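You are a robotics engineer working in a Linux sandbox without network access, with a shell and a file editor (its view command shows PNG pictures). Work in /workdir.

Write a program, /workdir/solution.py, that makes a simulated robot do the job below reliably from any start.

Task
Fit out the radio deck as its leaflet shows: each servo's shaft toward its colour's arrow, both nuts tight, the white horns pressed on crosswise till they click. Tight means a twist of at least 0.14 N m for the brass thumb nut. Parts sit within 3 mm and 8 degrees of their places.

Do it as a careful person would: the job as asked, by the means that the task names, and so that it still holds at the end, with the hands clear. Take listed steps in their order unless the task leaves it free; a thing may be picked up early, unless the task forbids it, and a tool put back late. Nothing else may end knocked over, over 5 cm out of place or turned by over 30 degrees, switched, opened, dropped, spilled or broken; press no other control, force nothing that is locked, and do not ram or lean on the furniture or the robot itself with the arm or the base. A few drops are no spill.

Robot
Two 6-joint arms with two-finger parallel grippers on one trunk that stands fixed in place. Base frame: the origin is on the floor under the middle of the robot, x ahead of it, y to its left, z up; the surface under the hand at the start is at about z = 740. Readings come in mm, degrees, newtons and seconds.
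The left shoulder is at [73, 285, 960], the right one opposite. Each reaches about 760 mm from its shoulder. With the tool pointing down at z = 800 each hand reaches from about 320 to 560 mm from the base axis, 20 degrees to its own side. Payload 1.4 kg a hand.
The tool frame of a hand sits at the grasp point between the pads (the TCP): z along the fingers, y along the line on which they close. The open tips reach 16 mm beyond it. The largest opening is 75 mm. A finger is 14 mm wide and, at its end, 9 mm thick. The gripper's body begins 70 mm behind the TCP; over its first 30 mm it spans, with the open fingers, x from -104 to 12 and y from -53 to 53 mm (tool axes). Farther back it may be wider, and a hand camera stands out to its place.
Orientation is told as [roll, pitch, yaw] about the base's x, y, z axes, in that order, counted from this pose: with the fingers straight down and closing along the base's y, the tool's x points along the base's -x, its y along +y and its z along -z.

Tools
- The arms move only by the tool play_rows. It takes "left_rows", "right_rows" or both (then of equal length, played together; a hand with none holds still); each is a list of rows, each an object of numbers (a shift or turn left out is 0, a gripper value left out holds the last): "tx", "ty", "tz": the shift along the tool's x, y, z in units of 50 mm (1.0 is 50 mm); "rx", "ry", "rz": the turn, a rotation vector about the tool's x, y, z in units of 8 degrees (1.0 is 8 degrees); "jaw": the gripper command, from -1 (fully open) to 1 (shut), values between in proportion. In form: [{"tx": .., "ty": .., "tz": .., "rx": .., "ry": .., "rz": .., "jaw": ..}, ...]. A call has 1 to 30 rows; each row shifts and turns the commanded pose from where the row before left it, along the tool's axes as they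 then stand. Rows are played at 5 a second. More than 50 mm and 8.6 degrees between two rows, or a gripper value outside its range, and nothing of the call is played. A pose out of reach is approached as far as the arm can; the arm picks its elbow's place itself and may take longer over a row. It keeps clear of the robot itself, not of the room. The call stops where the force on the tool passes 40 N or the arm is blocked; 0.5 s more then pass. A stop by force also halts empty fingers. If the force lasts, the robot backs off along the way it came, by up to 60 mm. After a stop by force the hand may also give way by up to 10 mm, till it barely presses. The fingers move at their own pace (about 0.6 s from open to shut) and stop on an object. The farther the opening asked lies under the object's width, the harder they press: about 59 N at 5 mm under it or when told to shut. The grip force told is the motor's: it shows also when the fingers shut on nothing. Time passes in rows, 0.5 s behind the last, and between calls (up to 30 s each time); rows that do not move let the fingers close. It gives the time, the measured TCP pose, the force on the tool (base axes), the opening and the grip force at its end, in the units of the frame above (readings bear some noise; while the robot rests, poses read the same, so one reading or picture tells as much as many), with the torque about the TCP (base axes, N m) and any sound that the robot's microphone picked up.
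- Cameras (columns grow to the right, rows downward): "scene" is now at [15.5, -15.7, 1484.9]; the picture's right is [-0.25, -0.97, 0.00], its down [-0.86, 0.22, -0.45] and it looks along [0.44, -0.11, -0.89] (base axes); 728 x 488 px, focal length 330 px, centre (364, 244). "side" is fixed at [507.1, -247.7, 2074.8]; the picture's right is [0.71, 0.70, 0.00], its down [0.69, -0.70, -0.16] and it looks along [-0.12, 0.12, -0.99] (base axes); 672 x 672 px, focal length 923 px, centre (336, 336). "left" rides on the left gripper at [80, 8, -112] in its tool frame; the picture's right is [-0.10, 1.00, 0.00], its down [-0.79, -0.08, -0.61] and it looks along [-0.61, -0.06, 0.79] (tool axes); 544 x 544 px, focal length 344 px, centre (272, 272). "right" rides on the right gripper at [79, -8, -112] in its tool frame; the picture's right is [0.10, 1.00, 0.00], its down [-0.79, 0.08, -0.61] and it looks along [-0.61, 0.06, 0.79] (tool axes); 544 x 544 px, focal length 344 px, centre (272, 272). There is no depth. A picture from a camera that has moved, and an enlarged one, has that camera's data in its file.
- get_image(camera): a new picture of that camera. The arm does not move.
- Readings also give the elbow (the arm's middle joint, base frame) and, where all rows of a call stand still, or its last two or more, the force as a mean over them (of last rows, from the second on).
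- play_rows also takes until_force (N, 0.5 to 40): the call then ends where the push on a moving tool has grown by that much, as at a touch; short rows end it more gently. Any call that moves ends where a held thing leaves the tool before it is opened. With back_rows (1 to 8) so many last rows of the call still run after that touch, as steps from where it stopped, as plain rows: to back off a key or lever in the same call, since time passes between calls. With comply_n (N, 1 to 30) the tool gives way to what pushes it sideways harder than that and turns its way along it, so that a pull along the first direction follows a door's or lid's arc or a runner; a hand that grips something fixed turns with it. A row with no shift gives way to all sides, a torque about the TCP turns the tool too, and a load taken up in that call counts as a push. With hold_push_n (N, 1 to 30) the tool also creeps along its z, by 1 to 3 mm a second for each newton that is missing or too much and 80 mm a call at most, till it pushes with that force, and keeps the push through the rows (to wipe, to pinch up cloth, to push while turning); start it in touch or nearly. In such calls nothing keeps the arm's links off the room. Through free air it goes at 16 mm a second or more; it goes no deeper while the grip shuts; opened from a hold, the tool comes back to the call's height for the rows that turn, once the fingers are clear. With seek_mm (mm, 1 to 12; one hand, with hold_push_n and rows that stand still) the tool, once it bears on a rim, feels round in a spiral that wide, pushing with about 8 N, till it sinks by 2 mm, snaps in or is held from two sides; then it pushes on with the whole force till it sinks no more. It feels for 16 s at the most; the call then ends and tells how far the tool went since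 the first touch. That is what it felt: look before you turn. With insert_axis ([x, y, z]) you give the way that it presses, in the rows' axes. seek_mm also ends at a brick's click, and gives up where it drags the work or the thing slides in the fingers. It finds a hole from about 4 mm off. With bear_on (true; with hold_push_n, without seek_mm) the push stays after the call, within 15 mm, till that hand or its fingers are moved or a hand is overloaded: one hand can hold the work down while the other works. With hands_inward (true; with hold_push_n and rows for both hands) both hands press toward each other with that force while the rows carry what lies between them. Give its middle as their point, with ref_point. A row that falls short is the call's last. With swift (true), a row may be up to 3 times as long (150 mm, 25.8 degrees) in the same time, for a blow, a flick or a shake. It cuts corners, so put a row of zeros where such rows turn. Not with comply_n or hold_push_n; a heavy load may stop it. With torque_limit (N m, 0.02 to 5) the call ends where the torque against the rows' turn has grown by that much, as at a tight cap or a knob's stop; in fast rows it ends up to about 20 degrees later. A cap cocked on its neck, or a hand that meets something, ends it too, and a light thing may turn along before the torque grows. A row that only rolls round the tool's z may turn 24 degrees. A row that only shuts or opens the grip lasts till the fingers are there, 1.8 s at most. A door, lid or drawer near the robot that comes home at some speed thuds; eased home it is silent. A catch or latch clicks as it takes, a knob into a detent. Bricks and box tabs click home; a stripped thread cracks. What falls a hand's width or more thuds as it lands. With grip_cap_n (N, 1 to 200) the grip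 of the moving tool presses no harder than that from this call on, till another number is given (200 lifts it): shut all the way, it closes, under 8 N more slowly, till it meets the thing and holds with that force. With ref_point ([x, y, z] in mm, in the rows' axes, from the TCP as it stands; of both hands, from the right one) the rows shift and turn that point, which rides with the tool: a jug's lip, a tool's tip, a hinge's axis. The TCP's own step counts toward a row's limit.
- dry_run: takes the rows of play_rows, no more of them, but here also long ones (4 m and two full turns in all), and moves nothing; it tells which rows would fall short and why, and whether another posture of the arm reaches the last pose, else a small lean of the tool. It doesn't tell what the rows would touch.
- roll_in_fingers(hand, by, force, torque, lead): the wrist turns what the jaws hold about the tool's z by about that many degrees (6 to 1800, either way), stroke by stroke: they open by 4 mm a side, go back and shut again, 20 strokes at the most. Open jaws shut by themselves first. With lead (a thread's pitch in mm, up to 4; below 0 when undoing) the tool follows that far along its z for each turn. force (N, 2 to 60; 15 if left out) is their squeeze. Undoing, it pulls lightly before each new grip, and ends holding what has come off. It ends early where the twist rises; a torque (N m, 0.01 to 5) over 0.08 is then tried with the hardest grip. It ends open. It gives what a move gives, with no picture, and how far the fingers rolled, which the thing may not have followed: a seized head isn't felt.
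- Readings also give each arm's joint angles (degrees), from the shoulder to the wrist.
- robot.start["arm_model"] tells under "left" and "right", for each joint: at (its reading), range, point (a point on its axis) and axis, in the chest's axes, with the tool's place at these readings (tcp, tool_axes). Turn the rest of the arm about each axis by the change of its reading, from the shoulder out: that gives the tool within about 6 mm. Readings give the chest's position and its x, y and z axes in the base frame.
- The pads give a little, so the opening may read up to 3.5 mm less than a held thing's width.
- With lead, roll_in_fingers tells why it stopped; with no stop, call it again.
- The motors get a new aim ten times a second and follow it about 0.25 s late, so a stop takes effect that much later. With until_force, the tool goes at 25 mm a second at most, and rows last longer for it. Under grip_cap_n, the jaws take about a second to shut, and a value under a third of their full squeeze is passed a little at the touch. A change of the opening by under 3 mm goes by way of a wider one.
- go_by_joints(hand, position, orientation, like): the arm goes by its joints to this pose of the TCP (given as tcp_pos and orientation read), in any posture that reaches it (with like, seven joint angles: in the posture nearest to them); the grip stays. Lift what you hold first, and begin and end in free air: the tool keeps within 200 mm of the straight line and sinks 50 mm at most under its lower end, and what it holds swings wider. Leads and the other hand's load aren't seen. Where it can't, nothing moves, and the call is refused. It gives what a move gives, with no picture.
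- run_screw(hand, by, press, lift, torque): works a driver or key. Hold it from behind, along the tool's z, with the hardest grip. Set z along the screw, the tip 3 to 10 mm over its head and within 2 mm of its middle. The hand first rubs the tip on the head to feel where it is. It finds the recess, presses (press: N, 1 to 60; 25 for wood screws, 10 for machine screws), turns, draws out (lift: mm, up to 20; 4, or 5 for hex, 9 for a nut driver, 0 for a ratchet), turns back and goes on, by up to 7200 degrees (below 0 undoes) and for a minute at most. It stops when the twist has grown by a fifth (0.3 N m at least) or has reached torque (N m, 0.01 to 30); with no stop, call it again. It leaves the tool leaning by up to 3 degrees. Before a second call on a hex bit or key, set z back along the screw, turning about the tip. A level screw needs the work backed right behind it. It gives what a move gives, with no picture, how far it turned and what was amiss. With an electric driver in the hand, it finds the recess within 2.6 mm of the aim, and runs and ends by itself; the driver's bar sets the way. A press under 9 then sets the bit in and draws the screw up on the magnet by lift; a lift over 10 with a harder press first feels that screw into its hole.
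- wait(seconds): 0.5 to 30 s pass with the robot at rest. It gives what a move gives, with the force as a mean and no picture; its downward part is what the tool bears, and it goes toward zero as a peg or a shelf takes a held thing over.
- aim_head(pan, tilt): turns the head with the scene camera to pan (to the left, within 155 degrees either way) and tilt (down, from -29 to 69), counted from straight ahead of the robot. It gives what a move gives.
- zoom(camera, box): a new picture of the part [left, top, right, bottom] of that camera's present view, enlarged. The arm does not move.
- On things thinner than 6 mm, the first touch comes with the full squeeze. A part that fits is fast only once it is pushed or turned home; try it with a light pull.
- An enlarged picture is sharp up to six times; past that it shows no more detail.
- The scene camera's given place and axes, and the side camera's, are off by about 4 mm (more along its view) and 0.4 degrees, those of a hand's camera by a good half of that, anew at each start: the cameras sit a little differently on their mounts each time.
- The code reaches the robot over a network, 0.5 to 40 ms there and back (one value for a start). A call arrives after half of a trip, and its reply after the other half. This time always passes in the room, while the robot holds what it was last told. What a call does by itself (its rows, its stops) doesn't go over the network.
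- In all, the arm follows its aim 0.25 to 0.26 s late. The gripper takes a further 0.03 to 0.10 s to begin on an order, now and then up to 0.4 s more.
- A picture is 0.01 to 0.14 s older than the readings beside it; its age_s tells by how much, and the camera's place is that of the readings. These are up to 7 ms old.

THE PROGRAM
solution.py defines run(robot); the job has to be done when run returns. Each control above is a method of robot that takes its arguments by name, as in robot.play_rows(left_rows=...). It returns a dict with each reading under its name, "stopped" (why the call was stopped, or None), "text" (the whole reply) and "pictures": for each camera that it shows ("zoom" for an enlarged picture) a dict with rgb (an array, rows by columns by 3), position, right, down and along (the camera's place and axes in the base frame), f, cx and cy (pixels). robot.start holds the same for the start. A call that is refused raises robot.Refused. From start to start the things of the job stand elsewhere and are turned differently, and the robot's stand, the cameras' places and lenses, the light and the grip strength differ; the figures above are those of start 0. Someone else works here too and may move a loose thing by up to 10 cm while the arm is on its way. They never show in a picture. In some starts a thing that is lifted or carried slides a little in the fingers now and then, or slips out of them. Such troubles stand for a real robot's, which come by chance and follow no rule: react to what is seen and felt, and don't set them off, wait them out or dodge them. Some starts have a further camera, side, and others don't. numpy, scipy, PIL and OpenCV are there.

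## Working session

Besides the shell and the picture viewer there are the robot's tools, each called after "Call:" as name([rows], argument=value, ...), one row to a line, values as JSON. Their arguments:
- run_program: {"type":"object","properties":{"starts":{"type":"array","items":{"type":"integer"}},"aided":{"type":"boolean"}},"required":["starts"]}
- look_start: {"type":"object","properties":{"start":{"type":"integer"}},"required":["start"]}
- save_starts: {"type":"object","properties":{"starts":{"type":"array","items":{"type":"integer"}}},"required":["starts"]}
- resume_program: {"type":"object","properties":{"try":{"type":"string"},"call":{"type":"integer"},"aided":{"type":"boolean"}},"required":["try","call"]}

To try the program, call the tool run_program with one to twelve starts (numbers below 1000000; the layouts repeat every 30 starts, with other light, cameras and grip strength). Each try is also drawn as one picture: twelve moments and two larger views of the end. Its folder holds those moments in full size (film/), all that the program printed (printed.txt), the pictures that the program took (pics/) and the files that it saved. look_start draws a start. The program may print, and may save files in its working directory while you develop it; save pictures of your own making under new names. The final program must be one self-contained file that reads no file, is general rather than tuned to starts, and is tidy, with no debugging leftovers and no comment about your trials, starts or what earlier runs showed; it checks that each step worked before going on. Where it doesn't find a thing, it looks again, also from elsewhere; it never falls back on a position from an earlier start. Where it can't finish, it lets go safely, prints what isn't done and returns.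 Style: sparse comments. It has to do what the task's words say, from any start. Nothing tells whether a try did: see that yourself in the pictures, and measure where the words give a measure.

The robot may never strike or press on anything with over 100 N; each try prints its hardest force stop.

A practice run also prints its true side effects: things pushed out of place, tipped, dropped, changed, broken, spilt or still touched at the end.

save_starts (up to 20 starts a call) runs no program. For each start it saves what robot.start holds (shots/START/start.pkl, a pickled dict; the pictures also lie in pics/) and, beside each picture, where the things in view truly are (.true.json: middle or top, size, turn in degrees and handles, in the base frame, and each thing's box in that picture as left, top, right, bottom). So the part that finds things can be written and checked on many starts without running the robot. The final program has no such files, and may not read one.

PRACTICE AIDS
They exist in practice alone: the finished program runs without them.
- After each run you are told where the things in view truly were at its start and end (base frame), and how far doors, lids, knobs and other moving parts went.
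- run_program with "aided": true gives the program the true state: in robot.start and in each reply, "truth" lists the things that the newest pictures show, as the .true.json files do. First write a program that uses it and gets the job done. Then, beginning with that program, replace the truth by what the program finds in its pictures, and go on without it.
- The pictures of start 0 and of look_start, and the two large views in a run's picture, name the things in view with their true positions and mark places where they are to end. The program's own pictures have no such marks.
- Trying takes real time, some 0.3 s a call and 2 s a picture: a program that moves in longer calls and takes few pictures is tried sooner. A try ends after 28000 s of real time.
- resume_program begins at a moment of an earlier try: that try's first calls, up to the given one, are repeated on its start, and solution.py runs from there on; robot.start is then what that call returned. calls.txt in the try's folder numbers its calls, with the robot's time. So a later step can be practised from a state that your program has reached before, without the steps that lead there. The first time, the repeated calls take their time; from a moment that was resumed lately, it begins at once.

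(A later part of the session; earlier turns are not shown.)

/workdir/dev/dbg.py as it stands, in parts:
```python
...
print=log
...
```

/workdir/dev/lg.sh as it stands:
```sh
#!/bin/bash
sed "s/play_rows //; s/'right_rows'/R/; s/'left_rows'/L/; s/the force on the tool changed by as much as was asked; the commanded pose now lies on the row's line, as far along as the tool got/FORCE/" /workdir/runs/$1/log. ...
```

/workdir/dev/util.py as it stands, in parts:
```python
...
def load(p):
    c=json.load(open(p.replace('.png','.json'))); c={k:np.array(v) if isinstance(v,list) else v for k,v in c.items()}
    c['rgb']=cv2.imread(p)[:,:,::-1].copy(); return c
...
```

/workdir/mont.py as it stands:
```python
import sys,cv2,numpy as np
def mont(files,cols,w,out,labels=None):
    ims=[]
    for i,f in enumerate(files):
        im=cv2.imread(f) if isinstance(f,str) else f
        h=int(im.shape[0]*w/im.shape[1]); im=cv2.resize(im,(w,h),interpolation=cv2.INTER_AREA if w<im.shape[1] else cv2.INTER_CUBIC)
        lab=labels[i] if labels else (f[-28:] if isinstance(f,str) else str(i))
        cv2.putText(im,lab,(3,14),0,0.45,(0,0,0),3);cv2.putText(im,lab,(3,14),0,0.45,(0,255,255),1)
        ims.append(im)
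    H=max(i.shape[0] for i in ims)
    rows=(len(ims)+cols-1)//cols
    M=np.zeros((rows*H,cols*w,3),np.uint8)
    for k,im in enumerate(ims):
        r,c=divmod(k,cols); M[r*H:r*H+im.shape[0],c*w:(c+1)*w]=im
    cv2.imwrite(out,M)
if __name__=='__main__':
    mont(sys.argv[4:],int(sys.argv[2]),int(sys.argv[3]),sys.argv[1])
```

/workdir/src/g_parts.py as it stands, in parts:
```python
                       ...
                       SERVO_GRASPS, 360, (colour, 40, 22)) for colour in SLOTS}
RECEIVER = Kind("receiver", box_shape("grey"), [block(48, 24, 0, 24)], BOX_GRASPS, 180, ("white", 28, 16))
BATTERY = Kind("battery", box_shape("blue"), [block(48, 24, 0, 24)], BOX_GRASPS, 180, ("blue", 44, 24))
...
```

```bash
cd /workdir; dev/lg.sh 021_start1 170 | sed -n '38,62p'; echo; dev/lg.sh 021_start2 200 | awk '$1>=36 && $1<=160' | grep -v 'sight deck' | sed 's/  */ /g' | head -120
```

```text
47     {R: 18} [420.8, 65.1, 880.7] [3.0, -14.0, 83.5] F [2.4, 0.8, -0.9] T [-0.06, 0.01, -0.01] w 41.6 0.0 right hand out of reach, approached as far as the arm can: row
48     {L: 26} [396.0, 229.8, 993.8] [-0.1, -9.7, -11.6] F [-1.6, 1.4, -0.6] T [0.01, -0.01, 0.0] w 74.9 0.2 left hand out of reach, approached as far as the arm can: row
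50   sight deck 0.00 [ 0. -0.  0. -0.  0. -0.]
50   sight deck 0.00 [-47.8 -47.8   0.    0.    0.  -16. ]
52     {L: 13} [396.0, 229.7, 993.9] [-0.1, -9.7, -11.6] F [-0.9, 0.0, -1.0] T [0.0, -0.01, -0.01] w 74.9 0.0 left hand out of reach, approached as far as the arm can: ro
53   sight deck 0.00 [ 0. -0.  0. -0. -0.  0.]
53   sight deck 0.00 [-47.8 -47.8   0.   -0.   -0.  -16. ]
55     {L: 13} [396.0, 229.7, 993.9] [-0.1, -9.7, -11.6] F [-2.3, 0.1, -0.7] T [-0.02, 0.0, -0.02] w 74.9 0.1 left hand out of reach, approached as far as the arm can: ro
56   sight deck 0.00 [ 0. -0.  0. -0. -0.  0.]
56   sight deck 0.00 [-47.8 -47.8   0.   -0.   -0.  -16. ]
58     {L: 14} [396.0, 229.7, 993.9] [-0.1, -9.7, -11.6] F [-1.3, 0.1, -1.1] T [0.0, 0.01, -0.04] w 74.9 0.0 left hand out of reach, approached as far as the arm can: row
59   sight deck 0.00 [ 0. -0.  0. -0. -0.  0.]
59   sight deck 0.00 [-47.8 -47.8   0.   -0.   -0.  -16. ]
61     {L: 14} [396.1, 229.7, 993.9] [-0.1, -9.7, -11.6] F [-0.8, 0.8, -1.0] T [-0.01, 0.01, 0.03] w 74.9 0.0 left hand out of reach, approached as far as the arm can: ro
62   sight deck 0.00 [ 0. -0.  0.  0.  0.  0.]
62   sight deck 0.00 [-47.8 -47.8   0.    0.    0.  -16. ]
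63 TROUBLE the left hand's camera does not find the deck
65 == plan green servo 3.4112363359950533 ('left', 20, -15, 34)
66     {L: 14} [396.1, 229.6, 994.0] [-0.1, -9.7, -11.6] F [-1.0, -0.4, -0.2] T [0.02, 0.01, 0.0] w 74.9 0.1 left hand out of reach, approached as far as the arm can: row
67   sight deck 0.00 [ 0. -0.  0. -0. -0. -0.]
67   sight deck 0.00 [-47.8 -47.8   0.   -0.   -0.  -16. ]
69     {L: 13} [396.2, 229.6, 994.0] [-0.1, -9.7, -11.6] F [-1.9, -0.2, -0.7] T [-0.01, 0.04, -0.01] w 74.9 0.0 left hand out of reach, approached as far as the arm can: 
70   sight deck 0.00 [ 0. -0.  0.  0.  0.  0.]
70   sight deck 0.00 [-47.8 -47.8   0.   -0.    0.  -16. ]
72     {L: 13} [396.2, 229.6, 994.0] [-0.1, -9.8, -11.6] F [-1.5, 0.8, -0.8] T [-0.01, 0.03, 0.0] w 74.9 0.1 left hand out of reach, approached as far as the arm can: row

36 sight horn 0.96 [ -0.5 0.8 -0.3 -0.3 -0. -18.1]
39 sight yellow servo 0.95 [ -0.8 20. -0. -0.2 0.7 -152.9]
40 sight horn 0.98 [ 0.1 -0.8 -0.5 -0.3 0.9 15.5]
40 == plan green servo 2.7231358473021494 ('right', 40, 10, 54)
42 sight green servo 0.98 [-1.8 2.9 0.1 -0.3 0. 0.2]
44 sight green servo 0.97 [ 0.1 0.2 -0.1 -0.3 0.1 0.1]
46 TROUBLE the fingers do not get down beside the green servo
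48 == plan green servo 5.594384623773855 ('right', 40, 15, 54)
48 == by relay 2.2942528294623954
48 == relay green servo right 20 10 0 [452.7 -74.7 740. 0. 0. 30. ]
50 sight green servo 0.98 [ 3.1 -3.6 -0.2 -0.5 -0.2 0.4]
52 sight green servo 0.89 [ 0.5 0.3 -1. -0.4 -0.3 -0.1]
57 at [-0.4 0.1 -0.3 -0.1 0.1 -0.2]
58 {R: 1, 'grip_cap_n': 200} [480.2, -32.7, 785.8] [0.4, -11.9, 72.7] F [1.1, 0.8, 0.7] T [-0.01, 0.0, -0.01] w 18.3 57.2
60 sight green servo 0.96 [ 0.1 1.2 0.5 -0.8 -0.4 0.2]
60 held 18.3 [ 0.1 1.2 0.5 -0.8 -0.4 0.2]
62 sight green servo 0.99 [-0. -0. -0. 0. -0. 0.]
72 == plan green servo 0.174393295513758 ('right', 20, 0, 34)
74 sight green servo 0.92 [ 1. 3.6 -0.2 -0.5 -0. 0.9]
76 sight green servo 0.92 [ 0.5 0.6 0.1 -0.5 -0. 0.1]
78 TROUBLE the fingers do not get down beside the green servo
80 == plan green servo 2.3226825818931247 ('right', 20, -5, 34)
82 sight green servo 0.98 [ 0.1 -0.3 0.4 -0.6 -0. -0.1]
84 sight green servo 0.99 [-0.2 -0.5 -0. -0.6 0. -0. ]
87 at [-0.8 0.7 0.1 -0.4 0. 0.2]
88 {R: 1, 'grip_cap_n': 200} [455.9, -61.9, 782.9] [0.0, 3.0, 123.2] F [-0.8, -0.7, 1.0] T [0.05, 0.01, -0.03] w 18.9 57.6
90 sight green servo 0.87 [ 0.2 -0.7 0.3 -0.2 -0.4 0.2]
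90 held 18.9 [ 0.2 -0.7 0.3 -0.2 -0.4 0.2]
92 sight green servo 0.90 [ 0.1 -0.9 0.8 -0.6 0. 0.1]
92 miss [-1.5 2.7 9.2 0.6 0.3 0.8]
96 sight green servo 0.96 [ 0. -1. 0.5 -1.1 0. 0. ]
96 miss [-0.5 -1.7 -0.2 -1.4 0.2 -0.2]
100 sight green servo 0.89 [-0. 0.1 -0.1 0. -0. -0. ]
100 miss [ 1.1 -0.1 -0.7 -0.1 -0. -0.5]
100 enter [ 1.1 -0.1 28.6 -0.1 -0. -0.5] [ 0.5 -0.7 -1.7]
101 enter [ 1.1 -0.3 29. -0.1 -0. -0.3] [ 0.7 -0.1 -2.1]
102 enter [ 0.1 -0.2 28.7 0. -0. -0.2] [ 0.8 -0.5 -3. ]
103 enter [ 0.2 -0.2 28.7 0. -0. -0.2] [ 0.9 -0.4 -4.2]
104 enter [-0.1 0.2 28.3 0. -0. 0. ] [ 0.6 -0.5 -4.6]
106 enter [-0.3 0.2 30.3 0.1 0.1 -0.2] [-0.2 -0.1 -0. ]
107 enter [-0.2 0.1 29.8 0.2 0.1 -0.2] [-0.1 -0.1 -1.5]
108 enter [ 0.1 -0.1 29.9 0.1 -0. 0.1] [-0. 0.1 -2.8]
109 enter [ 0.3 1. 29.6 0.2 0.1 0. ] [-1. 0.5 -3.7]
110 enter [-1.3 1.7 29.2 0.4 0.2 0.2] [-2. -0.9 -4.5]
111 enter [-0.2 0.6 28.9 0.2 0.1 -0.3] [-1.8 -0.4 -4.7]
112 enter [-1.1 -0.9 27. -0.2 0.2 0.1] [-0.8 -1.3 -3.1]
113 enter [-0. -0.8 26.7 -0.3 0.2 0. ] [-0.6 -0.7 -2.7]
114 enter [-0.1 -0.6 26. -0.4 0.2 0. ] [-0.6 -0.7 -3.2]
115 enter [ 0.5 -0.2 25.4 -0.1 -0.2 -0.1] [-0.7 -0.3 -3.8]
116 enter [ 0.2 0. 24.5 0.1 -0.1 -0.1] [-0.7 -0.4 -4.1]
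117 enter [ 0.1 -0.3 23.2 0.1 -0.1 -0.1] [-0.4 -0.4 -3.7]
118 enter [ 0.1 -0.2 23. 0.1 -0.1 -0.1] [-0.4 -0.3 -4.7]
121 sight green servo 0.86 [ 0. -0.7 0.3 -0.9 0. 0.1]
121 miss [-0.5 -1.8 1.9 -0.9 0.2 0. ]
125 sight green servo 0.89 [ 0. 0.6 -0. 0.9 -0. 0. ]
125 miss [-0.1 0.8 0.4 0.9 0.2 -0. ]
125 enter [-0.8 0.7 29.7 0.9 0.2 -0. ] [-1. -0.7 -1.6]
126 enter [ 0.1 -0. 29. 0.4 0.1 -0.1] [-0.7 -0.2 -2.1]
127 enter [-0.4 0.3 28.8 0.5 0.1 -0. ] [-0.8 -0.6 -3.1]
128 enter [ 0. -0.2 27.7 0.1 -0.1 0.2] [-0.5 -0.4 -3.2]
129 enter [-0.1 0. 27.7 0.2 -0.1 0.2] [-0.6 -0.5 -4.4]
130 enter [ 0.1 0.6 26.9 0.2 -0.1 0.1] [-1.1 -0.4 -4.2]
131 enter [-0.1 -0.2 26. 0. -0.1 0.2] [-0.7 -0.5 -4.1]
132 enter [-0.1 -0.2 26. 0. -0.1 0.2] [-0.6 -0.5 -5. ]
134 enter [ 1.1 -1.1 31.2 0.2 0. 0.1] [ 0.7 -0.4 -0.9]
135 enter [ 0.9 -0.5 30.7 0.3 0. 0.2] [ 0.8 -0. -2.4]
136 enter [ 0.7 0. 30.3 0.3 0.3 -0.1] [ 0.6 0.5 -4. ]
137 enter [ 0.2 -0.5 28.7 -0.1 0.1 0.1] [ 0.9 0.4 -3.4]
138 enter [-0.4 -0.3 27.5 -0.2 0.1 0. ] [ 0.8 -0.1 -3.4]
139 enter [-0. 0.6 27.2 0. 0.1 0. ] [ 0.2 0.2 -4.3]
142 sight green servo 0.89 [ 0. 0.3 -0. 0.4 -0. -0. ]
142 miss [-0.9 0.9 1.8 0.7 0.2 -0.1]
142 enter [-1.1 2.1 31.1 0.7 0.2 -0.1] [ 0.5 0. -0.9]
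143 enter [-0.2 2.1 30.5 0.7 0.1 -0.2] [-0.3 0.4 -2.3]
144 enter [-0.6 0.9 30. 0.5 0. -0.1] [-0.2 0. -3.8]
145 enter [-0.7 1.4 29.6 0.6 0. -0.1] [-0.9 -0.3 -4.6]
146 enter [-1. 0.2 28.5 0.2 0.2 -0.2] [-0.6 -0.8 -3.9]
147 enter [-1.1 -1.2 27.7 -0.3 0. 0.1] [ 0.4 -1.5 -3. ]
148 enter [-0.8 -0.8 27.7 -0.3 0. 0. ] [ 0.4 -1.7 -3. ]
149 enter [-0.2 -0.4 27.8 -0.2 0. 0. ] [ 0.4 -1.4 -3.1]
150 enter [-0.8 -0.1 26.2 0.1 0.1 0. ] [ 0.4 -2. -2.8]
151 enter [ 0.3 0.8 26. 0.2 0.1 -0.1] [-0.5 -1.2 -3.7]
152 enter [ 1. -0.3 25.5 -0.1 0. -0.1] [ 0. -0.3 -4.4]
153 enter [ 0.3 0.1 24. -0.2 0. -0.1] [-0.4 -0.5 -3.5]
154 enter [ 0.4 0.2 22.8 -0.2 0. -0.1] [-0.6 -0.1 -3.5]
155 enter [-0.4 0.6 21.4 0.1 -0.2 0.1] [-1. -0.9 -3.3]
156 TROUBLE the green servo sticks
159 sight green servo 0.87 [-0. 0.3 -0.2 0.3 -0. -0.1]
```

```bash
cd /workdir; dev/lg.sh 021_start1 700 | awk '$1>=41 && $1<=48' | sed 's/  */ /g'; grep -h "out of reach\|leant\|heard\|left the tool" runs/021_start{2,7,16}/log.txt | cut -c1-420 | sed 's/  */ /g' | head -30; python - <<'E'
import pickle
S=pickle.load(open('/workdir/shots/1/start.pkl','rb'))
for h in ('left','right'):
    print(h,[(j['at'],j['range']) for j in S['arm_model'][h]['joints']] if 'joints' in S['arm_model'][h] else S['arm_model'][h])
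E
```

```text
41 sight green servo 0.95 [ 4.2 28.7 -6.5 -1. 1.4 -4.1]
42 sight horn 1.00 [-0.7 3.6 -7.6 -0.2 0.8 63.6]
42 == plan green servo 2.9385199374787425 ('right', 20, 20, 34)
44 sight green servo 0.99 [12.6 13.3 -3.1 -0.5 0.6 0.3]
44 TROUBLE the green servo has moved
46 == plan green servo 3.4112363359950533 ('left', 20, -15, 34)
47 {R: 18} [420.8, 65.1, 880.7] [3.0, -14.0, 83.5] F [2.4, 0.8, -0.9] T [-0.06, 0.01, -0.01] w 41.6 0.0 right hand out of reach, approached as far as the arm can: row 2 (row 2: joint 4 at its end (1 is at the shoulder); short by 29.0 mm and 0.0 degrees)
48 {L: 26} [396.0, 229.8, 993.8] [-0.1, -9.7, -11.6] F [-1.6, 1.4, -0.6] T [0.01, -0.01, 0.0] w 74.9 0.2 left hand out of reach, approached as far as the arm can: row 13 (row 13: the arm would meet the other arm; short by 6.0 mm and 1.0 degrees)
205 play_rows {'left_rows': 9} [291.6, -135.7, 927.5] [0.5, -19.5, -51.5] F [-0.1, -0.9, 0.0] T [-0.01, 0.06, -0.02] w 75.0 0.0 left hand out of reach, approached as far as the arm can: row 2 (row 2: the arm would meet the other arm; short by 3.0 mm and 3.0 degrees)
225 play_rows {'left_rows': 21} [323.6, -132.8, 890.9] [-0.3, 9.5, -176.4] F [-0.1, 1.2, 0.5] T [0.01, 0.05, -0.03] w 18.5 57.3 left hand out of reach, approached as far as the arm can: row 19 (row 19: the arm would meet the other arm; short by 9.0 mm and 3.0 degrees)
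246 play_rows {'left_rows': 6} [317.4, -147.7, 840.3] [-2.0, 12.0, 179.6] F [-1.2, -0.4, -0.8] T [-0.05, -0.02, -0.01] w 18.5 57.6 left hand out of reach, approached as far as the arm can: row 4 (row 4: the arm would meet the other arm; short by 13.0 mm and 0.0 degrees)
247 play_rows {'left_rows': 18} [318.2, -147.9, 839.2] [-2.1, 11.8, 179.4] F [0.0, 0.8, -0.2] T [-0.01, -0.01, 0.02] w 18.5 57.5 left hand out of reach, approached as far as the arm can: row 2 (row 2: the arm would meet the other arm; short by 6.0 mm and 0.0 degrees)
1000 play_rows {'right_rows': 30, 'torque_limit': 0.2} [375.4, -253.2, 833.8] [0.9, -2.2, -73.1] F [-2.9, -0.5, -0.5] T [-0.11, 0.0, -0.03] w 0.0 43.9 stopped in row 30 (right hand): the held thing left the tool; the commanded pose is now the measured one
1120 play_rows {'right_rows': 1} [334.2, -179.0, 817.1] [2.5, -2.2, 1.6] F [0.1, -0.8, 4.4] T [0.01, 0.07, 0.02] w 34.6 56.5 heard: snap
1150 play_rows {'right_rows': 1} [311.5, -137.7, 818.2] [1.1, -10.7, 3.3] F [-0.7, 0.0, 1.6] T [-0.02, 0.0, 0.0] w 34.5 57.1 heard: snap
1214 play_rows {'right_rows': 1} [334.2, -95.2, 819.2] [2.4, -0.9, 2.2] F [0.0, -0.7, 2.6] T [-0.01, 0.02, 0.04] w 34.2 57.0 heard: snap
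72 play_rows {'left_rows': 9} [294.0, -138.5, 926.8] [0.3, -19.5, -50.2] F [-0.1, 1.6, -0.9] T [-0.01, -0.03, -0.03] w 75.1 0.1 left hand out of reach, approached as far as the arm can: row 3 (row 3: the arm would meet the other arm; short by 8.0 mm and 6.0 degrees)
671 play_rows {'right_rows': 1} [333.7, -181.3, 817.5] [1.4, 4.1, 2.3] F [1.3, -0.1, 2.6] T [0.02, 0.06, -0.01] w 34.4 58.5 heard: snap
689 play_rows {'left_rows': 30} [324.4, -127.0, 892.4] [0.8, 6.1, -173.6] F [-0.6, 2.1, -0.2] T [0.01, -0.01, 0.0] w 34.5 57.7 left hand out of reach, approached as far as the arm can: row 29 (row 29: the arm would meet the other arm; short by 17.0 mm and 7.0 degrees)
704 play_rows {'left_rows': 4} [311.2, -145.2, 819.8] [2.1, 6.4, 178.6] F [0.7, -0.9, 1.5] T [-0.01, -0.05, 0.0] w 34.5 58.3 heard: snap
709 play_rows {'left_rows': 30} [311.0, -141.5, 878.2] [1.9, 6.7, 178.3] F [-0.8, 1.6, -0.8] T [-0.03, -0.01, 0.03] w 42.0 0.1 left hand out of reach, approached as far as the arm can: row 2 (row 2: the arm would meet the other arm; short by 13.0 mm and 0.0 degrees)
710 play_rows {'left_rows': 4} [311.0, -141.6, 878.3] [1.9, 6.7, 178.3] F [0.5, 0.1, 0.3] T [0.01, -0.04, 0.0] w 42.0 0.0 left hand out of reach, approached as far as the arm can: row 1 (row 1: the arm would meet the other arm; short by 14.0 mm and 7.0 degrees)
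723 play_rows {'right_rows': 16} [437.6, -229.4, 884.9] [1.4, 20.8, 96.5] F [-4.4, -3.0, -0.9] T [-0.02, 0.01, 0.02] w 10.8 58.4 right hand out of reach, approached as far as the arm can: row 9 (row 9: the arm would meet the other arm; short by 10.0 mm and 0.0 degrees)
739 play_rows {'right_rows': 21} [460.4, -141.9, 889.0] [5.6, 3.3, -16.9] F [3.6, 2.5, 1.4] T [-0.16, 0.06, -0.15] w 50.4 0.1 right hand out of reach, approached as far as the arm can: row 16 (row 16: the arm would meet the other arm; short by 2.0 mm and 6.0 degrees)
741 play_rows {'right_rows': 19} [460.4, -142.0, 888.9] [5.7, 3.3, -16.9] F [0.5, 2.0, 0.6] T [-0.22, -0.03, -0.15] w 50.4 0.1 right hand out of reach, approached as far as the arm can: row 1 (row 1: the arm would meet the other arm; short by 6.0 mm and 1.0 degrees)
743 play_rows {'right_rows': 21} [460.2, -142.0, 888.6] [5.7, 3.3, -16.9] F [0.0, 1.1, 1.8] T [-0.19, 0.07, -0.12] w 50.4 0.0 right hand out of reach, approached as far as the arm can: row 1 (row 1: the arm would meet the other arm; short by 4.0 mm and 1.0 degrees)
744 play_rows {'right_rows': 7} [462.2, -152.5, 962.5] [7.1, 5.7, -27.9] F [-2.2, -0.5, -0.8] T [0.01, -0.04, -0.01] w 50.4 0.0 right hand out of reach, approached as far as the arm can: row 3 (row 3: joint 4 at its end (1 is at the shoulder); short by 21.0 mm and 3.0 degrees)
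746 play_rows {'right_rows': 6} [460.6, -153.9, 968.2] [7.5, 5.5, -28.8] F [-2.5, 0.6, -1.2] T [0.01, 0.0, -0.01] w 58.0 0.0 right hand out of reach, approached as far as the arm can: row 1 (row 1: joint 4 at its end (1 is at the shoulder); short by 8.0 mm and 1.0 degrees)
747 play_rows {'right_rows': 23} [460.1, -161.4, 904.1] [1.3, -2.2, 77.0] F [0.7, 0.8, 0.3] T [0.0, 0.01, 0.0] w 25.8 0.0 right hand out of reach, approached as far as the arm can: row 19 (row 19: the arm would meet the other arm; short by 5.0 mm and 6.0 degrees)
749 play_rows {'right_rows': 22} [460.1, -161.3, 904.1] [1.4, -2.2, 76.9] F [2.0, 0.5, -0.1] T [0.03, 0.01, -0.01] w 25.8 0.0 right hand out of reach, approached as far as the arm can: row 1 (row 1: the arm would meet the other arm; short by 6.0 mm and 1.0 degrees)
751 play_rows {'right_rows': 24} [460.1, -161.3, 904.1] [1.4, -2.2, 76.9] F [0.1, 0.2, 0.0] T [-0.02, 0.02, 0.02] w 25.8 0.0 right hand out of reach, approached as far as the arm can: row 1 (row 1: the arm would meet the other arm; short by 6.0 mm and 1.0 degrees)
752 play_rows {'right_rows': 8} [454.3, -165.6, 969.1] [1.2, -2.7, 69.9] F [-0.5, -1.4, -1.2] T [0.0, 0.03, 0.03] w 25.8 0.1 right hand out of reach, approached as far as the arm can: row 3 (row 3: joint 4 at its end (1 is at the shoulder); short by 35.0 mm and 4.0 degrees)
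754 play_rows {'right_rows': 5} [453.0, -167.2, 974.2] [1.0, -3.1, 69.2] F [-4.3, -0.2, -2.4] T [0.0, -0.06, 0.0] w 34.1 0.1 right hand out of reach, approached as far as the arm can: row 1 (row 1: joint 4 at its end (1 is at the shoulder); short by 9.0 mm and 1.0 degrees)
765 play_rows {'right_rows': 30} [395.3, -117.1, 891.0] [2.2, -1.8, -17.6] F [6.7, 0.2, -0.6] T [0.07, 0.36, 0.12] w 11.0 57.8 right hand out of reach, approached as far as the arm can: row 16 (row 16: the arm would meet the other arm; short by 5.0 mm and 7.0 degrees)
766 play_rows {'right_rows': 3} [394.6, -116.5, 890.5] [2.2, -1.8, -17.1] F [5.7, -0.8, -0.5] T [0.1, 0.32, 0.12] w 11.0 58.0 right hand out of reach, approached as far as the arm can: row 1 (row 1: the arm would meet the other arm; short by 3.0 mm and 6.0 degrees)
768 play_rows {'right_rows': 16} [394.5, -116.5, 890.5] [2.2, -1.8, -17.1] F [5.7, -0.3, -1.1] T [0.12, 0.29, 0.1] w 11.0 57.7 right hand out of reach, approached as far as the arm can: row 1 (row 1: the arm would meet the other arm; short by 5.0 mm and 7.0 degrees)
left {'at': [49.96, 28.7, 0.0, 71.33, 79.65, 89.59, 49.82], 'range': [[-148.0, 173.0], [-88.0, 118.0], [0.0, 0.0], [2.0, 175.0], [-88.0, 88.0], [2.0, 178.0], [-118.0, 118.0]], 'point': [[60.0, 300.0, -40.9], [72.8, 284.7, 0.0], [72.8, 284.7, 0.0], [154.4, 187.6, 231.6], [316.3, -5.1, 248.0], [342.0, -35.6, 174.3], [316.6, -5.7, 138.7]], 'axis': [[0.0, 0.0, -1.0], [0.7656, 0.6433, 0.0], [0.0, 0.0, 0.0], [0.7656, 0.6433, 0.0], [0.7656, 0.6433, 0.0], [0.6433, -0.7656, 0.0058], [0.0018, 0.0091, 1.0]], 'slides': [False, False, False, False, False, False, False], 'tcp': [272.3, -6.8, 7.8], 'tool_axes': [[-1.0, 0.0025, 0.0018], [0.0025, 1.0, -0.0091], [-0.0018, -0.0091, -1.0]]}
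right {'at': [-10.58, 5.4, 0.0, 102.21, 73.32, 89.56, -11.02], 'range': [[-148.0, 173.0], [-88.0, 118.0], [0.0, 0.0], [2.0, 175.0], [-88.0, 88.0], [2.0, 178.0], [-118.0, 118.0]], 'point': [[60.0, -300.0, -40.9], [79.7, -303.6, 0.0], [79.7, -303.6, 0.0], [104.1, -308.2, 262.8], [351.5, -354.4, 245.9], [389.1, -361.5, 171.3], [349.8, -353.8, 136.6]], 'axis': [[0.0, 0.0, 1.0], [0.1835, 0.983, 0.0], [0.0, 0.0, 0.0], [0.1835, 0.983, 0.0], [0.1835, 0.983, 0.0], [-0.9829, 0.1835, 0.0161], [-0.0144, 0.0106, -0.9998]], 'slides': [False, False, False, False, False, False, False], 'tcp': [303.9, -352.8, 6.3], 'tool_axes': [[-0.9999, -0.0078, 0.0144], [-0.0076, 0.9999, 0.0107], [-0.0144, 0.0106, -0.9998]]}
```

```bash
cd /workdir; dev/lg.sh 021_start2 200 | awk '$1>=508 && $1<=515' | sed 's/  */ /g'; dev/lg.sh 021_start2 200 | awk '$1>=560 && $1<=1085' | grep 'fitted\|stroke\|wrench\|TROUBLE\|==' | sed 's/  */ /g; s/fitted nut by the//; s/\(0\.[0-9][0-9]\)[0-9]*/\1/; s/\[\]//' | awk '{printf "%s;", $0}' | sed 's/stroke /s/g; s/receiver/R/g; s/battery/B/g'
```

```text
508 sight deck 0.84 [ 1.2 0.5 1.1 0.1 0.1 -0.2]
508 sight nut 0.95 [-0. -0.2 -0.6 -0.7 0.5 0.3]
508 fitted nut by the receiver 0.9504132231404959 [-0. -0.2 0.6 -0.7 0.5 0.3]
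509 == plan nut 0.4728580942837422 ('right', 21.4, -5, 35.4)
511 sight nut 0.95 [-0.1 -0.6 0.3 -0.1 0.2 7.2]
513 sight nut 0.08 [-1.4 6.4 0. -0. -0. -0.3]
513 TROUBLE the nut is not where it was
562 sFalse 0.04 ;567  B 0.92 [-0. -0.2 1.8 0.1 -0.5 -0. ];571 sFalse 0.04 ;576  B 0.95 [-0.1 -0.1 2.3 -0.5 -0.5 -0. ];582 sFalse 0.02 ;587  B 0.95 [-0. -0.2 0.9 -0.2 -0.7 0. ];593 sFalse 0.04 ;598  B 0.95 [-0.1 -0.3 0.1 -0.1 -0.9 0. ];603 sFalse 0.04 ;608  B 0.95 [ 0. -0.1 -0. -0.6 -0.8 -0. ];614 sFalse 0.06 ;619  B 0.95 [-0.1 -0.3 -0.9 0.3 -0.5 0. ];623 sFalse 0.06 ;628  B 0.92 [-0.1 -0.3 -0.6 0.1 -0.9 -0. ];633 sFalse 0.13 ;638  B 0.94 [-0.1 -0.2 -1.6 0.1 -0.8 -0.1];643 sTrue -0.04 ;648  B 0.94 [-0.1 -0.5 -1.5 0.4 -1. 0.1];661 wrench [-0.04, -0.02, 0.05, 0.08, 0.18, 0.12, 0.19, 0.24, 0.37, 0.27, 0.29, 0.28];661 sFalse 0.28 ;664 == strokes right 32 0.0;666  R 0.95 [ 0.2 -0.2 0.6 0. -0.6 0.2];671 sFalse 0.07 ;676  R 0.97 [-0.1 -0.2 0.2 0.3 0. 0.2];679 sFalse 0.21 ;684  R 0.92 [ 0. -0.2 -0.3 -0.1 0.3 0.3];687 sFalse 0.18 ;692  R 0.96 [-0.1 -0.2 -0.6 0.3 -0.3 0.3];694 sTrue 0.03 ;698  R 0.97 [-0. -0.2 -0.5 0.1 0.4 0.3];714 wrench [0.06, 0.06, 0.07, 0.03, 0.11, 0.0, 0.06, 0.04, 0.03, 0.17, 0.09, 0.11];714 sFalse 0.11 ;718  R 0.95 [-0. -0.2 -0.7 0.2 -0.7 0.3];721 sTrue -0.03 ;725  R 0.96 [-0. -0.3 -0.8 0.1 0.6 0.4];739 wrench [0.09, 0.12, 0.11, 0.11, 0.13, 0.09, 0.02, 0.03, 0.03, 0.1, 0.07, 0.11];739 sFalse 0.11 ;743  R 0.95 [-0.1 -0.2 -0.5 -0.8 0.4 0.2];747 sTrue -0.01 ;751  R 0.98 [-0. -0.1 -0.3 -0.1 0.5 0.2];767 wrench [0.21, 0.11, 0.13, 0.08, 0.08, 0.06, 0.05, -0.02, 0.07, 0.04, 0.13, 0.13];767 sFalse 0.13 ;771  R 0.95 [-0.1 -0.2 -0.7 0.3 -0.1 0.3];773 sTrue -0.08 ;777  R 0.95 [ 0. -0.3 -0.9 -0.2 0.5 0.2];793 wrench [0.2, 0.14, 0.11, 0.1, 0.11, 0.08, 0.07, -0.03, 0.02, 0.13, 0.09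, 0.14];793 sFalse 0.14 ;797  R 0.97 [ 0. -0.3 -0.8 0.2 -0.3 0.2];801 sFalse 0.09 ;806  R 0.96 [-0. -0.2 -0.6 0. 1. 0.3];809 sTrue -0.03 ;813  R 0.92 [ 0. -0.2 -0.9 -0. 0.5 0.3];827 wrench [0.14, 0.1, 0.17, 0.13, 0.11, 0.08, 0.13, 0.04, -0.01, 0.06, 0.09, 0.11];827 sFalse 0.11 ;831  R 0.95 [ 0. -0.2 -0.6 -0.1 0.7 0.2];837 sFalse 0.07 ;842  R 0.95 [ 0. -0.2 -0.5 -0.3 -0.7 0.1];846 sFalse -0.05 ;851  R 0.95 [-0. -0.2 -0.7 -0.2 -0.3 0.2];855 sTrue -0.08 ;859  R 0.95 [-0.1 -0.3 -0.6 -0.1 0.8 0.2];875 wrench [0.15, 0.14, 0.23, 0.15, 0.12, 0.06, 0.08, 0.05, 0.08, 0.07, -0.01, -0.03];875 sFalse -0.03 ;879  R 0.95 [-0. -0.2 -0.4 0.8 -0.2 0.3];882 sTrue 0.01 ;886  R 0.95 [-0.1 -0.3 -1. 0.4 -0. 0.1];901 wrench [0.14, 0.16, 0.17, 0.2, 0.12, 0.11, 0.15, 0.08, 0.04, 0.06, 0.06, 0.07];901 sFalse 0.07 ;905  R 0.95 [-0. -0.3 -0.9 0. 0.1 0.2];910 sTrue -0.05 ;914  R 0.97 [-0.1 -0.3 -0.8 0.4 0.4 0.2];929 wrench [0.13, 0.14, 0.28, 0.15, 0.13, 0.07, 0.18, 0.07, 0.08, 0.07, 0.04, -0.01];929 sFalse -0.01 ;933  R 0.95 [-0.1 -0.3 -0.7 -0.5 0.1 0.1];939 sFalse 0.11 ;943 TROUBLE the nut by the R does not come tight;945 == strokes right 32 0.0;947  R 0.95 [ 0.2 -0.1 0.1 -0.4 -0.5 0.1];954 sFalse 0.1 ;959  R 0.95 [ 0. -0.2 -0.5 -0.8 0.1 0.1];964 sFalse 0.15 ;969  R 0.95 [-0. -0.1 -0.8 0.2 -0.5 0.2];974 sTrue -0.08 ;978  R 0.95 [-0. -0.2 -0.8 0.5 -0.5 0.3];991 wrench [0.06, 0.2, 0.24, 0.3, 0.33, 0.2, 0.17, 0.16, 0.13, 0.05, 0.09, 0.08];991 sFalse 0.08 ;995  R 0.95 [ 0.1 -0.2 -0.8 -0.2 0.1 0.3];1000 sTrue -0.03 ;1004  R 0.95 [-0. -0.2 -0.7 0.1 1.5 -0.2];1020 wrench [0.16, 0.25, 0.2, 0.23, 0.16, 0.08, 0.26, 0.21, 0.15, 0.17, 0.12, 0.09];1020 sFalse 0.09 ;1024  R 0.95 [-0. -0.2 -0.6 -0.9 0.6 0.3];1027 sTrue -0.14 ;1031  R 0.98 [ 0. -0.2 -0.9 0. 0.6 0.3];1047 wrench [0.12, 0.29, 0.2, 0.2, 0.26, 0.24, 0.2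, 0.18, 0.15, 0.22, 0.11, 0.08];1047 sFalse 0.08 ;1051  R 0.95 [ 0.1 -0.2 -0.9 0.3 0.1 0.3];1054 sFalse 0.19 ;1059  R 0.98 [ 0.1 -0.2 -0.5 0.4 -0.1 0.1];1061 sTrue -0.06 ;1065  R 0.91 [-0. -0.2 -0.7 -0.1 0.7 0.3];1071 wrench [0.13, 0.48, 0.39];1071 sFalse 0.39 ;1074 == strokes right 33 0.0;1076  B 0.97 [ 0.1 -0.1 -1.7 -0.2 -0.7 -0.1];
```

```bash
cd /workdir; dev/lg.sh 021_start16 200 | awk '$1>=196' | sed 's/  */ /g'; dev/lg.sh 021_start7 200 | awk '$1>=84 && $1<=91 || $1>=714 && $1<=725' | sed 's/  */ /g';  dev/lg.sh 021_start2 200 | awk '$1>=1158 && $1<=1169' | sed 's/  */ /g'; ls runs/021_start16/dbg | tail -30 | grep jpg; ls runs/021_start2/dbg/{51,116,99}*.jpg runs/021_start7/dbg/08*.jpg
```

```text
197 press [-0.2 0.1 0. -0.3 0. 0.1] 3.456266782314742
201 sight deck 0.99 [-0.1 -2.2 0.9 -0.4 0. 0.1]
201 sight receiver 0.90 [-0.7 0.2 -0.1 0.7 0.6 0.7]
201 fitted receiver 0.9049586776859504 [-0.7 0.2 -0.1 0.7 0.6 0.7]
201 == plan battery inf []
201 == by relay 16.01197332582484
201 == relay battery right 48 10 -16 [ 433.8 -143.1 740. 0. 0. 30. ]
203 sight battery 1.00 [-1.2 3.9 0.9 -0.4 0.2 0.2]
205 sight battery 1.00 [ 0.6 -0.3 1. -0.4 0.6 -0.1]
208 at [ 1.4 -1.5 0. 0.3 0.5 0. ]
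209 {R: 1, 'grip_cap_n': 200} [293.4, -405.6, 770.4] [-18.3, -12.4, -2.5] F [-0.3, -0.6, 0.3] T [0.0, 0.03, 0.03] w 49.6 49.8
211 sight battery 0.29 [-0.8 -1.5 0.6 -1.3 -2.5 -3.9]
211 sight battery 0.25 [-0.6 -5.8 0.2 -7.7 -2.1 -2.8]
211 TROUBLE the battery is not in the fingers as it was
214 sight battery 0.25 [-0.3 -1. -0.8 0.8 -0.1 -0.2]
214 sight battery 0.25 [-0.3 -1.8 -0.2 0.6 -1.5 -2.4]
214 Stopped: the battery is not in the fingers as it was
215 Not done: battery, strap, nut by the receiver, nut by the battery, horn on the green servo, horn on the yellow servo, horn on the red servo
89 at [-0.7 0.3 -0.2 0.1 0. 0.1]
90 {L: 1, 'grip_cap_n': 200} [461.6, 62.2, 786.5] [-0.1, -14.9, 57.3] F [0.4, 0.8, 0.8] T [0.05, -0.01, -0.01] w 46.2 58.5
90 TROUBLE the fingers did not close on the yellow servo
714 sight horn 1.00 [-1.4 -0.2 0.6 0.2 -0.2 0.1]
719 at [ 0.7 -0.9 1.2 -0.2 -0.1 0.1]
720 {R: 1, 'grip_cap_n': 200} [476.4, -380.7, 755.6] [1.5, 23.9, 99.2] F [-0.7, 0.1, 1.6] T [0.02, 0.0, 0.02] w 10.8 57.8
722 sight horn 0.82 [-0.6 -0. 1.1 0.4 -2. 0.5]
722 held 10.8 [-0.6 -0. 1.1 0.4 -2. 0.5]
723 {R: 16} [437.6, -229.4, 884.9] [1.4, 20.8, 96.5] F [-4.4, -3.0, -0.9] T [-0.02, 0.01, 0.02] w 10.8 58.4 right hand out of reach, approached as far as the arm can: row 9 (row 9: the arm would m
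724 sight horn 0.00 [-0. -0. 0. -0. -0. -0.]
724 sight horn 0.00 [-12.3 0.1 4.9 0.1 15. -0.1]
724 TROUBLE the horn is not in the fingers as it was
1159 sight horn 0.99 [ 0.5 2.4 2.9 -0.1 -0.5 0.2]
1163 at [-1.8 -0.9 0. -0. -0.3 -0.4]
1164 {L: 1, 'grip_cap_n': 200} [537.3, 86.3, 759.1] [-0.6, -15.5, 16.9] F [1.3, -0.6, 0.9] T [-0.05, -0.04, 0.0] w 11.3 57.4
1166 sight horn 1.00 [-3.6 0.2 3.5 -0. -0.2 -0.6]
1166 held 11.3 [-3.6 0.2 3.5 -0. -0.2 -0.6]
1168 sight horn 0.35 [-0. 0. 0.1 0. -0.7 -0.2]
1168 sight horn 0.54 [ 0.7 0.6 1.1 1. -5.3 -4.2]
1168 TROUBLE the horn is not in the fingers as it was
runs/021_start2/dbg/1166.jpg
runs/021_start2/dbg/1168.jpg
runs/021_start2/dbg/511.jpg
runs/021_start2/dbg/513.jpg
runs/021_start2/dbg/517.jpg
runs/021_start2/dbg/518.jpg
runs/021_start2/dbg/995.jpg
runs/021_start7/dbg/081.jpg
runs/021_start7/dbg/083.jpg
```

```bash
cd /workdir; python mont.py /tmp/m.jpg 4 400 runs/021_start16/dbg/{205,211}.jpg runs/021_start2/dbg/{511,513,1166,1168}.jpg runs/021_start7/dbg/{083,724}.jpg; dev/lg.sh 021_start7 200 | awk '$1>=78 && $1<=90' | sed 's/  */ /g'; dev/lg.sh 021_start2 200 | awk '$1>=1156 && $1<=1159' | sed 's/  */ /g'; grep -h 'LAG\|play_rows' runs/018_start9/log.txt | tail -52 | grep play | sed 's/.*\] \[\(.*\)\] F.* T \[\(.*\)\] w \([0-9.]*\).*/\1 | \2 | \3/' | awk '{printf "%s %s; ", $3, $7}'
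```

```text
79 sight deck 0.95 [ 5.7 -6.6 5.6 -0.8 -1.5 -0.8]
81 sight yellow servo 0.97 [ 4.4 -4.8 1.7 -0.1 -0.8 -0.4]
83 sight yellow servo 0.95 [ 0.4 0.1 2.3 -0.1 -0.8 -0.1]
89 at [-0.7 0.3 -0.2 0.1 0. 0.1]
90 {L: 1, 'grip_cap_n': 200} [461.6, 62.2, 786.5] [-0.1, -14.9, 57.3] F [0.4, 0.8, 0.8] T [0.05, -0.01, -0.01] w 46.2 58.5
90 TROUBLE the fingers did not close on the yellow servo
1157 sight horn 0.99 [ 2.9 -2.2 2.8 -0.1 -0.5 0.6]
1159 sight horn 0.99 [ 0.5 2.4 2.9 -0.1 -0.5 0.2]
-78.0 0.07; 146.5 0.0; 62.2 -0.15; 61.9 0.13; 61.0 0.26; 60.8 0.34; 59.9 0.43; 59.0 0.55; 57.7 0.61; 56.8 0.64; 55.0 0.59; 53.2 0.54; 51.6 0.6; 50.0 0.53; 48.1 0.45; 46.2 0.42; 44.7 0.36; 43.0 0.34; 41.0 0.31; 39.3 0.29; 37.3 0.24; 35.8 0.2; 34.0 0.17; 32.2 0.12; 30.5 0.15; 29.2 0.15; 28.2 0.17; 26.9 0.03; 
```

View /tmp/m.jpg

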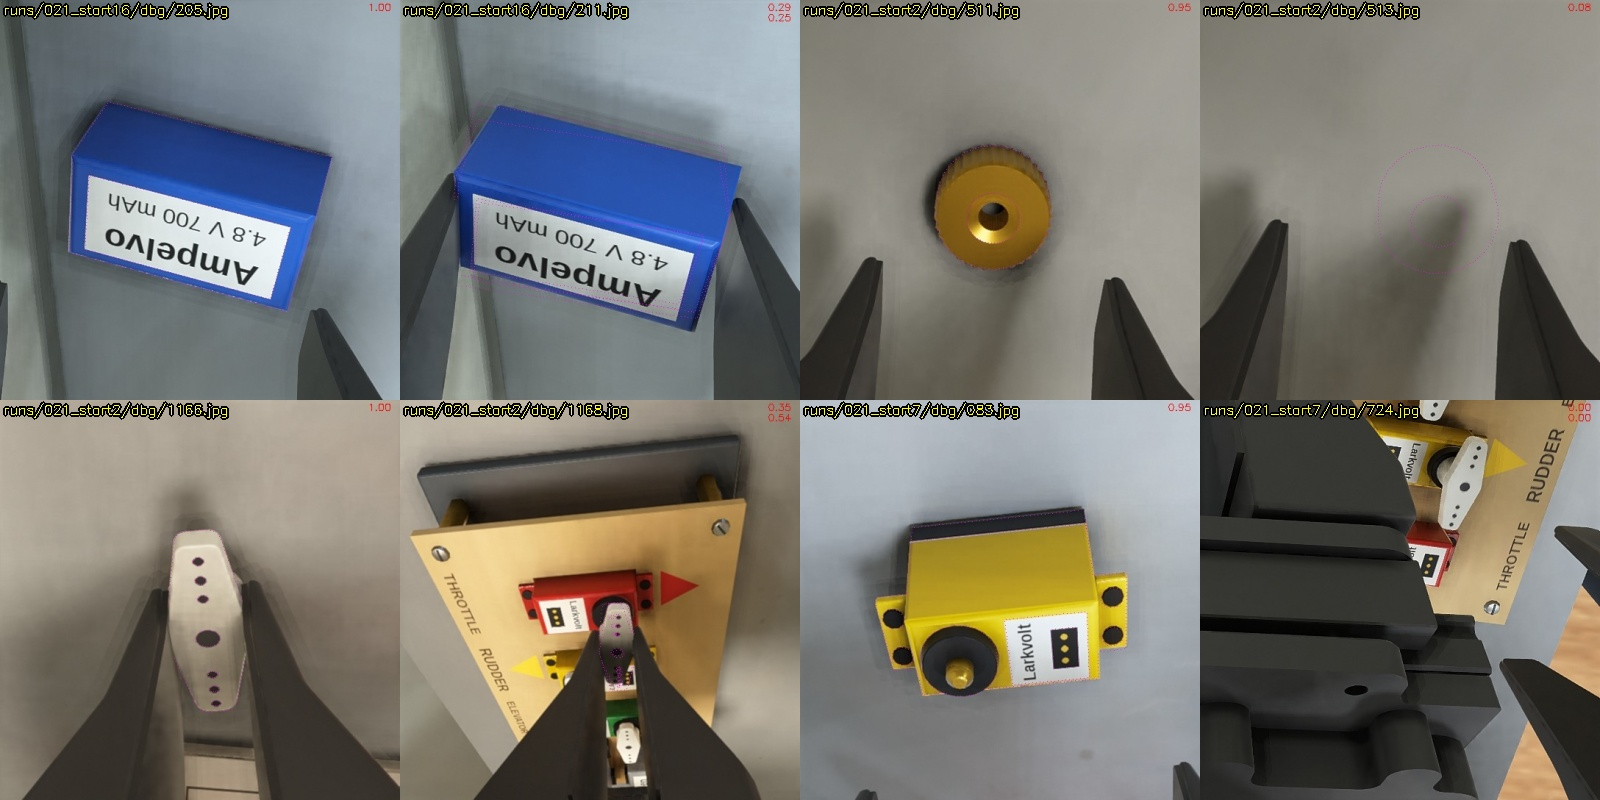

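```bash
cd /workdir; dev/lg.sh 021_start2 200 | awk '$1>=1169 && $1<=1190' | grep -v enter | sed 's/  */ /g'; for r in 2 7 16; do echo; grep -c . runs/021_start$r/log.txt; grep 'fitted\|== plan\|== relay' runs/021_start$r/log.txt | grep -v "fitted nut" | sed 's/\([0-9]\.[0-9][0-9]\)[0-9]*/\1/g; s/  */ /g; s/servo//; s/== //' | awk '{printf "%s; ", $0}'; done
```

```text
1171 sight horn 0.38 [-0.1 0.1 -0. 0. 0.2 -0.1]
1171 sight horn 0.98 [ 0.4 0.1 -0.4 1.1 -0.2 -7. ]
1181 == plan horn 1.2706155459471076 ('right', 36, 0, 50)
1184 sight horn 0.97 [-1.1 4.1 -1.1 -0.2 -0. -1.3]
1186 sight horn 1.00 [-0.1 -0.1 -1. -0.2 -0. -0.1]
1190 at [-0.8 -0.6 -0.7 0.2 -0.1 0.1]

825
40 plan green  2.72 ('right', 40, 10, 54); 48 plan green  5.59 ('right', 40, 15, 54); 48 relay green  right 20 10 0 [452.7 -74.7 740. 0. 0. 30. ]; 72 plan green  0.17 ('right', 20, 0, 34); 80 plan green  2.32 ('right', 20, -5, 34); 168 plan green  0.17 ('right', 20, 0, 34); 200 fitted green  0.84 [-0.7 2. -0.8 0.5 0.9 -0.1]; 200 plan yellow  4.58 ('left', 20, -10, 34); 255 plan yellow  0.22 ('right', 20, 0, 34); 287 fitted yellow  0.84 [ 0.6 -0.2 0.1 -0.5 -0.9 0.4]; 287 plan red  2.78 ('right', 40, -10, 54); 317 fitted red  0.76 [-0.3 -0.4 -0.2 -0.7 0.2 0.4]; 317 plan receiver 1.76 ('right', 48, 10, 62); 359 fitted receiver 0.99 [-0.5 0. 0.7 -0.1 0.1 0. ]; 359 plan battery 0.59 ('right', 48, 0, 62); 391 fitted battery 0.99 [-0.4 0.9 0.1 1.4 0.2 0.1]; 391 plan strap 1.64 ('right', 16, -15, 30); 422 fitted strap 0.87 [ 0.9 0.5 0.2 -1.1 -0.7 -0. ]; 422 plan nut 0.02 ('right', 21.4, 0, 35.4); 509 plan nut 0.47 ('right', 21.4, -5, 35.4); 518 plan nut 4.41 ('right', 21.4, -25, 35.4); 1095 plan horn 1.16 ('right', 36, 0, 50); 1124 fitted horn on the green  1.0 [-0.6 0.5 0.4 -0.7 -0.2 -0.6]; 1124 plan horn 2.19 ('right',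 36, 10, 50); 1154 fitted horn on the yellow  1.0 [-0.5 0.8 0.7 -1.2 -0.5 0.7]; 1154 plan horn 4.64 ('left', 12.2, 15, 26.2); 1181 plan horn 1.27 ('right', 36, 0, 50); 1218 fitted horn on the red  0.97 [-0.1 0.9 0.5 -0.7 0.5 0.1]; 1219 The radio deck is fitted out.; 
580
40 plan green  0.88 ('right', 20, 10, 34); 67 fitted green  0.81 [-0.4 0.4 0.5 -0.9 -0. -0. ]; 67 plan yellow  4.31 ('left', 40, 15, 54); 92 plan yellow  7.31 ('left', 40, 15, 54); 92 relay yellow  left 20 5 0 [ 413. 17.5 740. -0. -0. -150. ]; 113 plan yellow  0.22 ('right', 20, 0, 34); 144 fitted yellow  0.88 [ 0. -0.4 0. -0.2 -1. 0.2]; 144 plan red  0.27 ('right', 20, 0, 34); 179 fitted red  0.88 [-0.7 -0.5 0.4 -0.7 0.6 0.1]; 179 plan receiver 11.92 ('right', 48, 45, 62); 179 relay receiver right 24 -10 -8 [ 456.4 -149.2 740. 0. 0. 90. ]; 200 plan receiver 0.58 ('right', 48, 0, 62); 235 fitted receiver 0.98 [ 0.2 1. -0.2 0.8 0.7 0.3]; 235 plan battery 0.59 ('right', 48, 0, 62); 268 fitted battery 0.99 [-0.1 1.1 -0.3 1.2 0.3 0.2]; 268 plan strap 0.09 ('right', 16, 0, 30); 297 fitted strap 0.81 [-0.6 0.4 0.4 -0.2 0. 0.1]; 297 plan nut 0.02 ('right', 21.4, 0, 35.4); 402 plan nut 2.51 ('right', 21.4, -5, 28.4); 644 plan horn 1.33 ('right', 36, -5, 50); 675 fitted horn on the green  0.99 [-0.6 -0.1 -0. -0.8 -0.3 0.4]; 675 plan horn 5.34 ('left', 36, -10, 50); 708 fitted horn on the yellow  0.98 [ 0.5 0.5 1. 0.9 -0.2 -1.7]; 708 plan horn 6.40 ('right', 12.2, -25, 26.2); 738 plan horn 1.26 ('right', 36, 0, 50); 746 plan horn 2.50 ('right', 12.2, 0, 26.2); 754 plan horn 2.66 ('right', 12.2, 0, 26.2); 
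169
56 plan green  0.14 ('right', 20, 0, 34); 83 fitted green  0.90 [ 0.6 0.4 -0.1 -0.2 -1.2 -0.6]; 83 plan yellow  2.61 ('right', 40, -5, 54); 118 fitted yellow  0.75 [ 0.2 -0.7 0. -0.5 -0.1 0. ]; 118 plan red  1.91 ('right', 40, 0, 54); 145 fitted red  0.73 [-0.4 0.2 -0.2 -0.6 -0.3 0.3]; 145 plan receiver inf []; 145 relay receiver right 24 -30 0 [ 433.8 -143.1 740. 0. 0. -60. ]; 169 plan receiver 0.55 ('right', 48, 0, 62); 201 fitted receiver 0.90 [-0.7 0.2 -0.1 0.7 0.6 0.7]; 201 plan battery inf []; 201 relay battery right 48 10 -16 [ 433.8 -143.1 740. 0. 0. 30. ]; 
```

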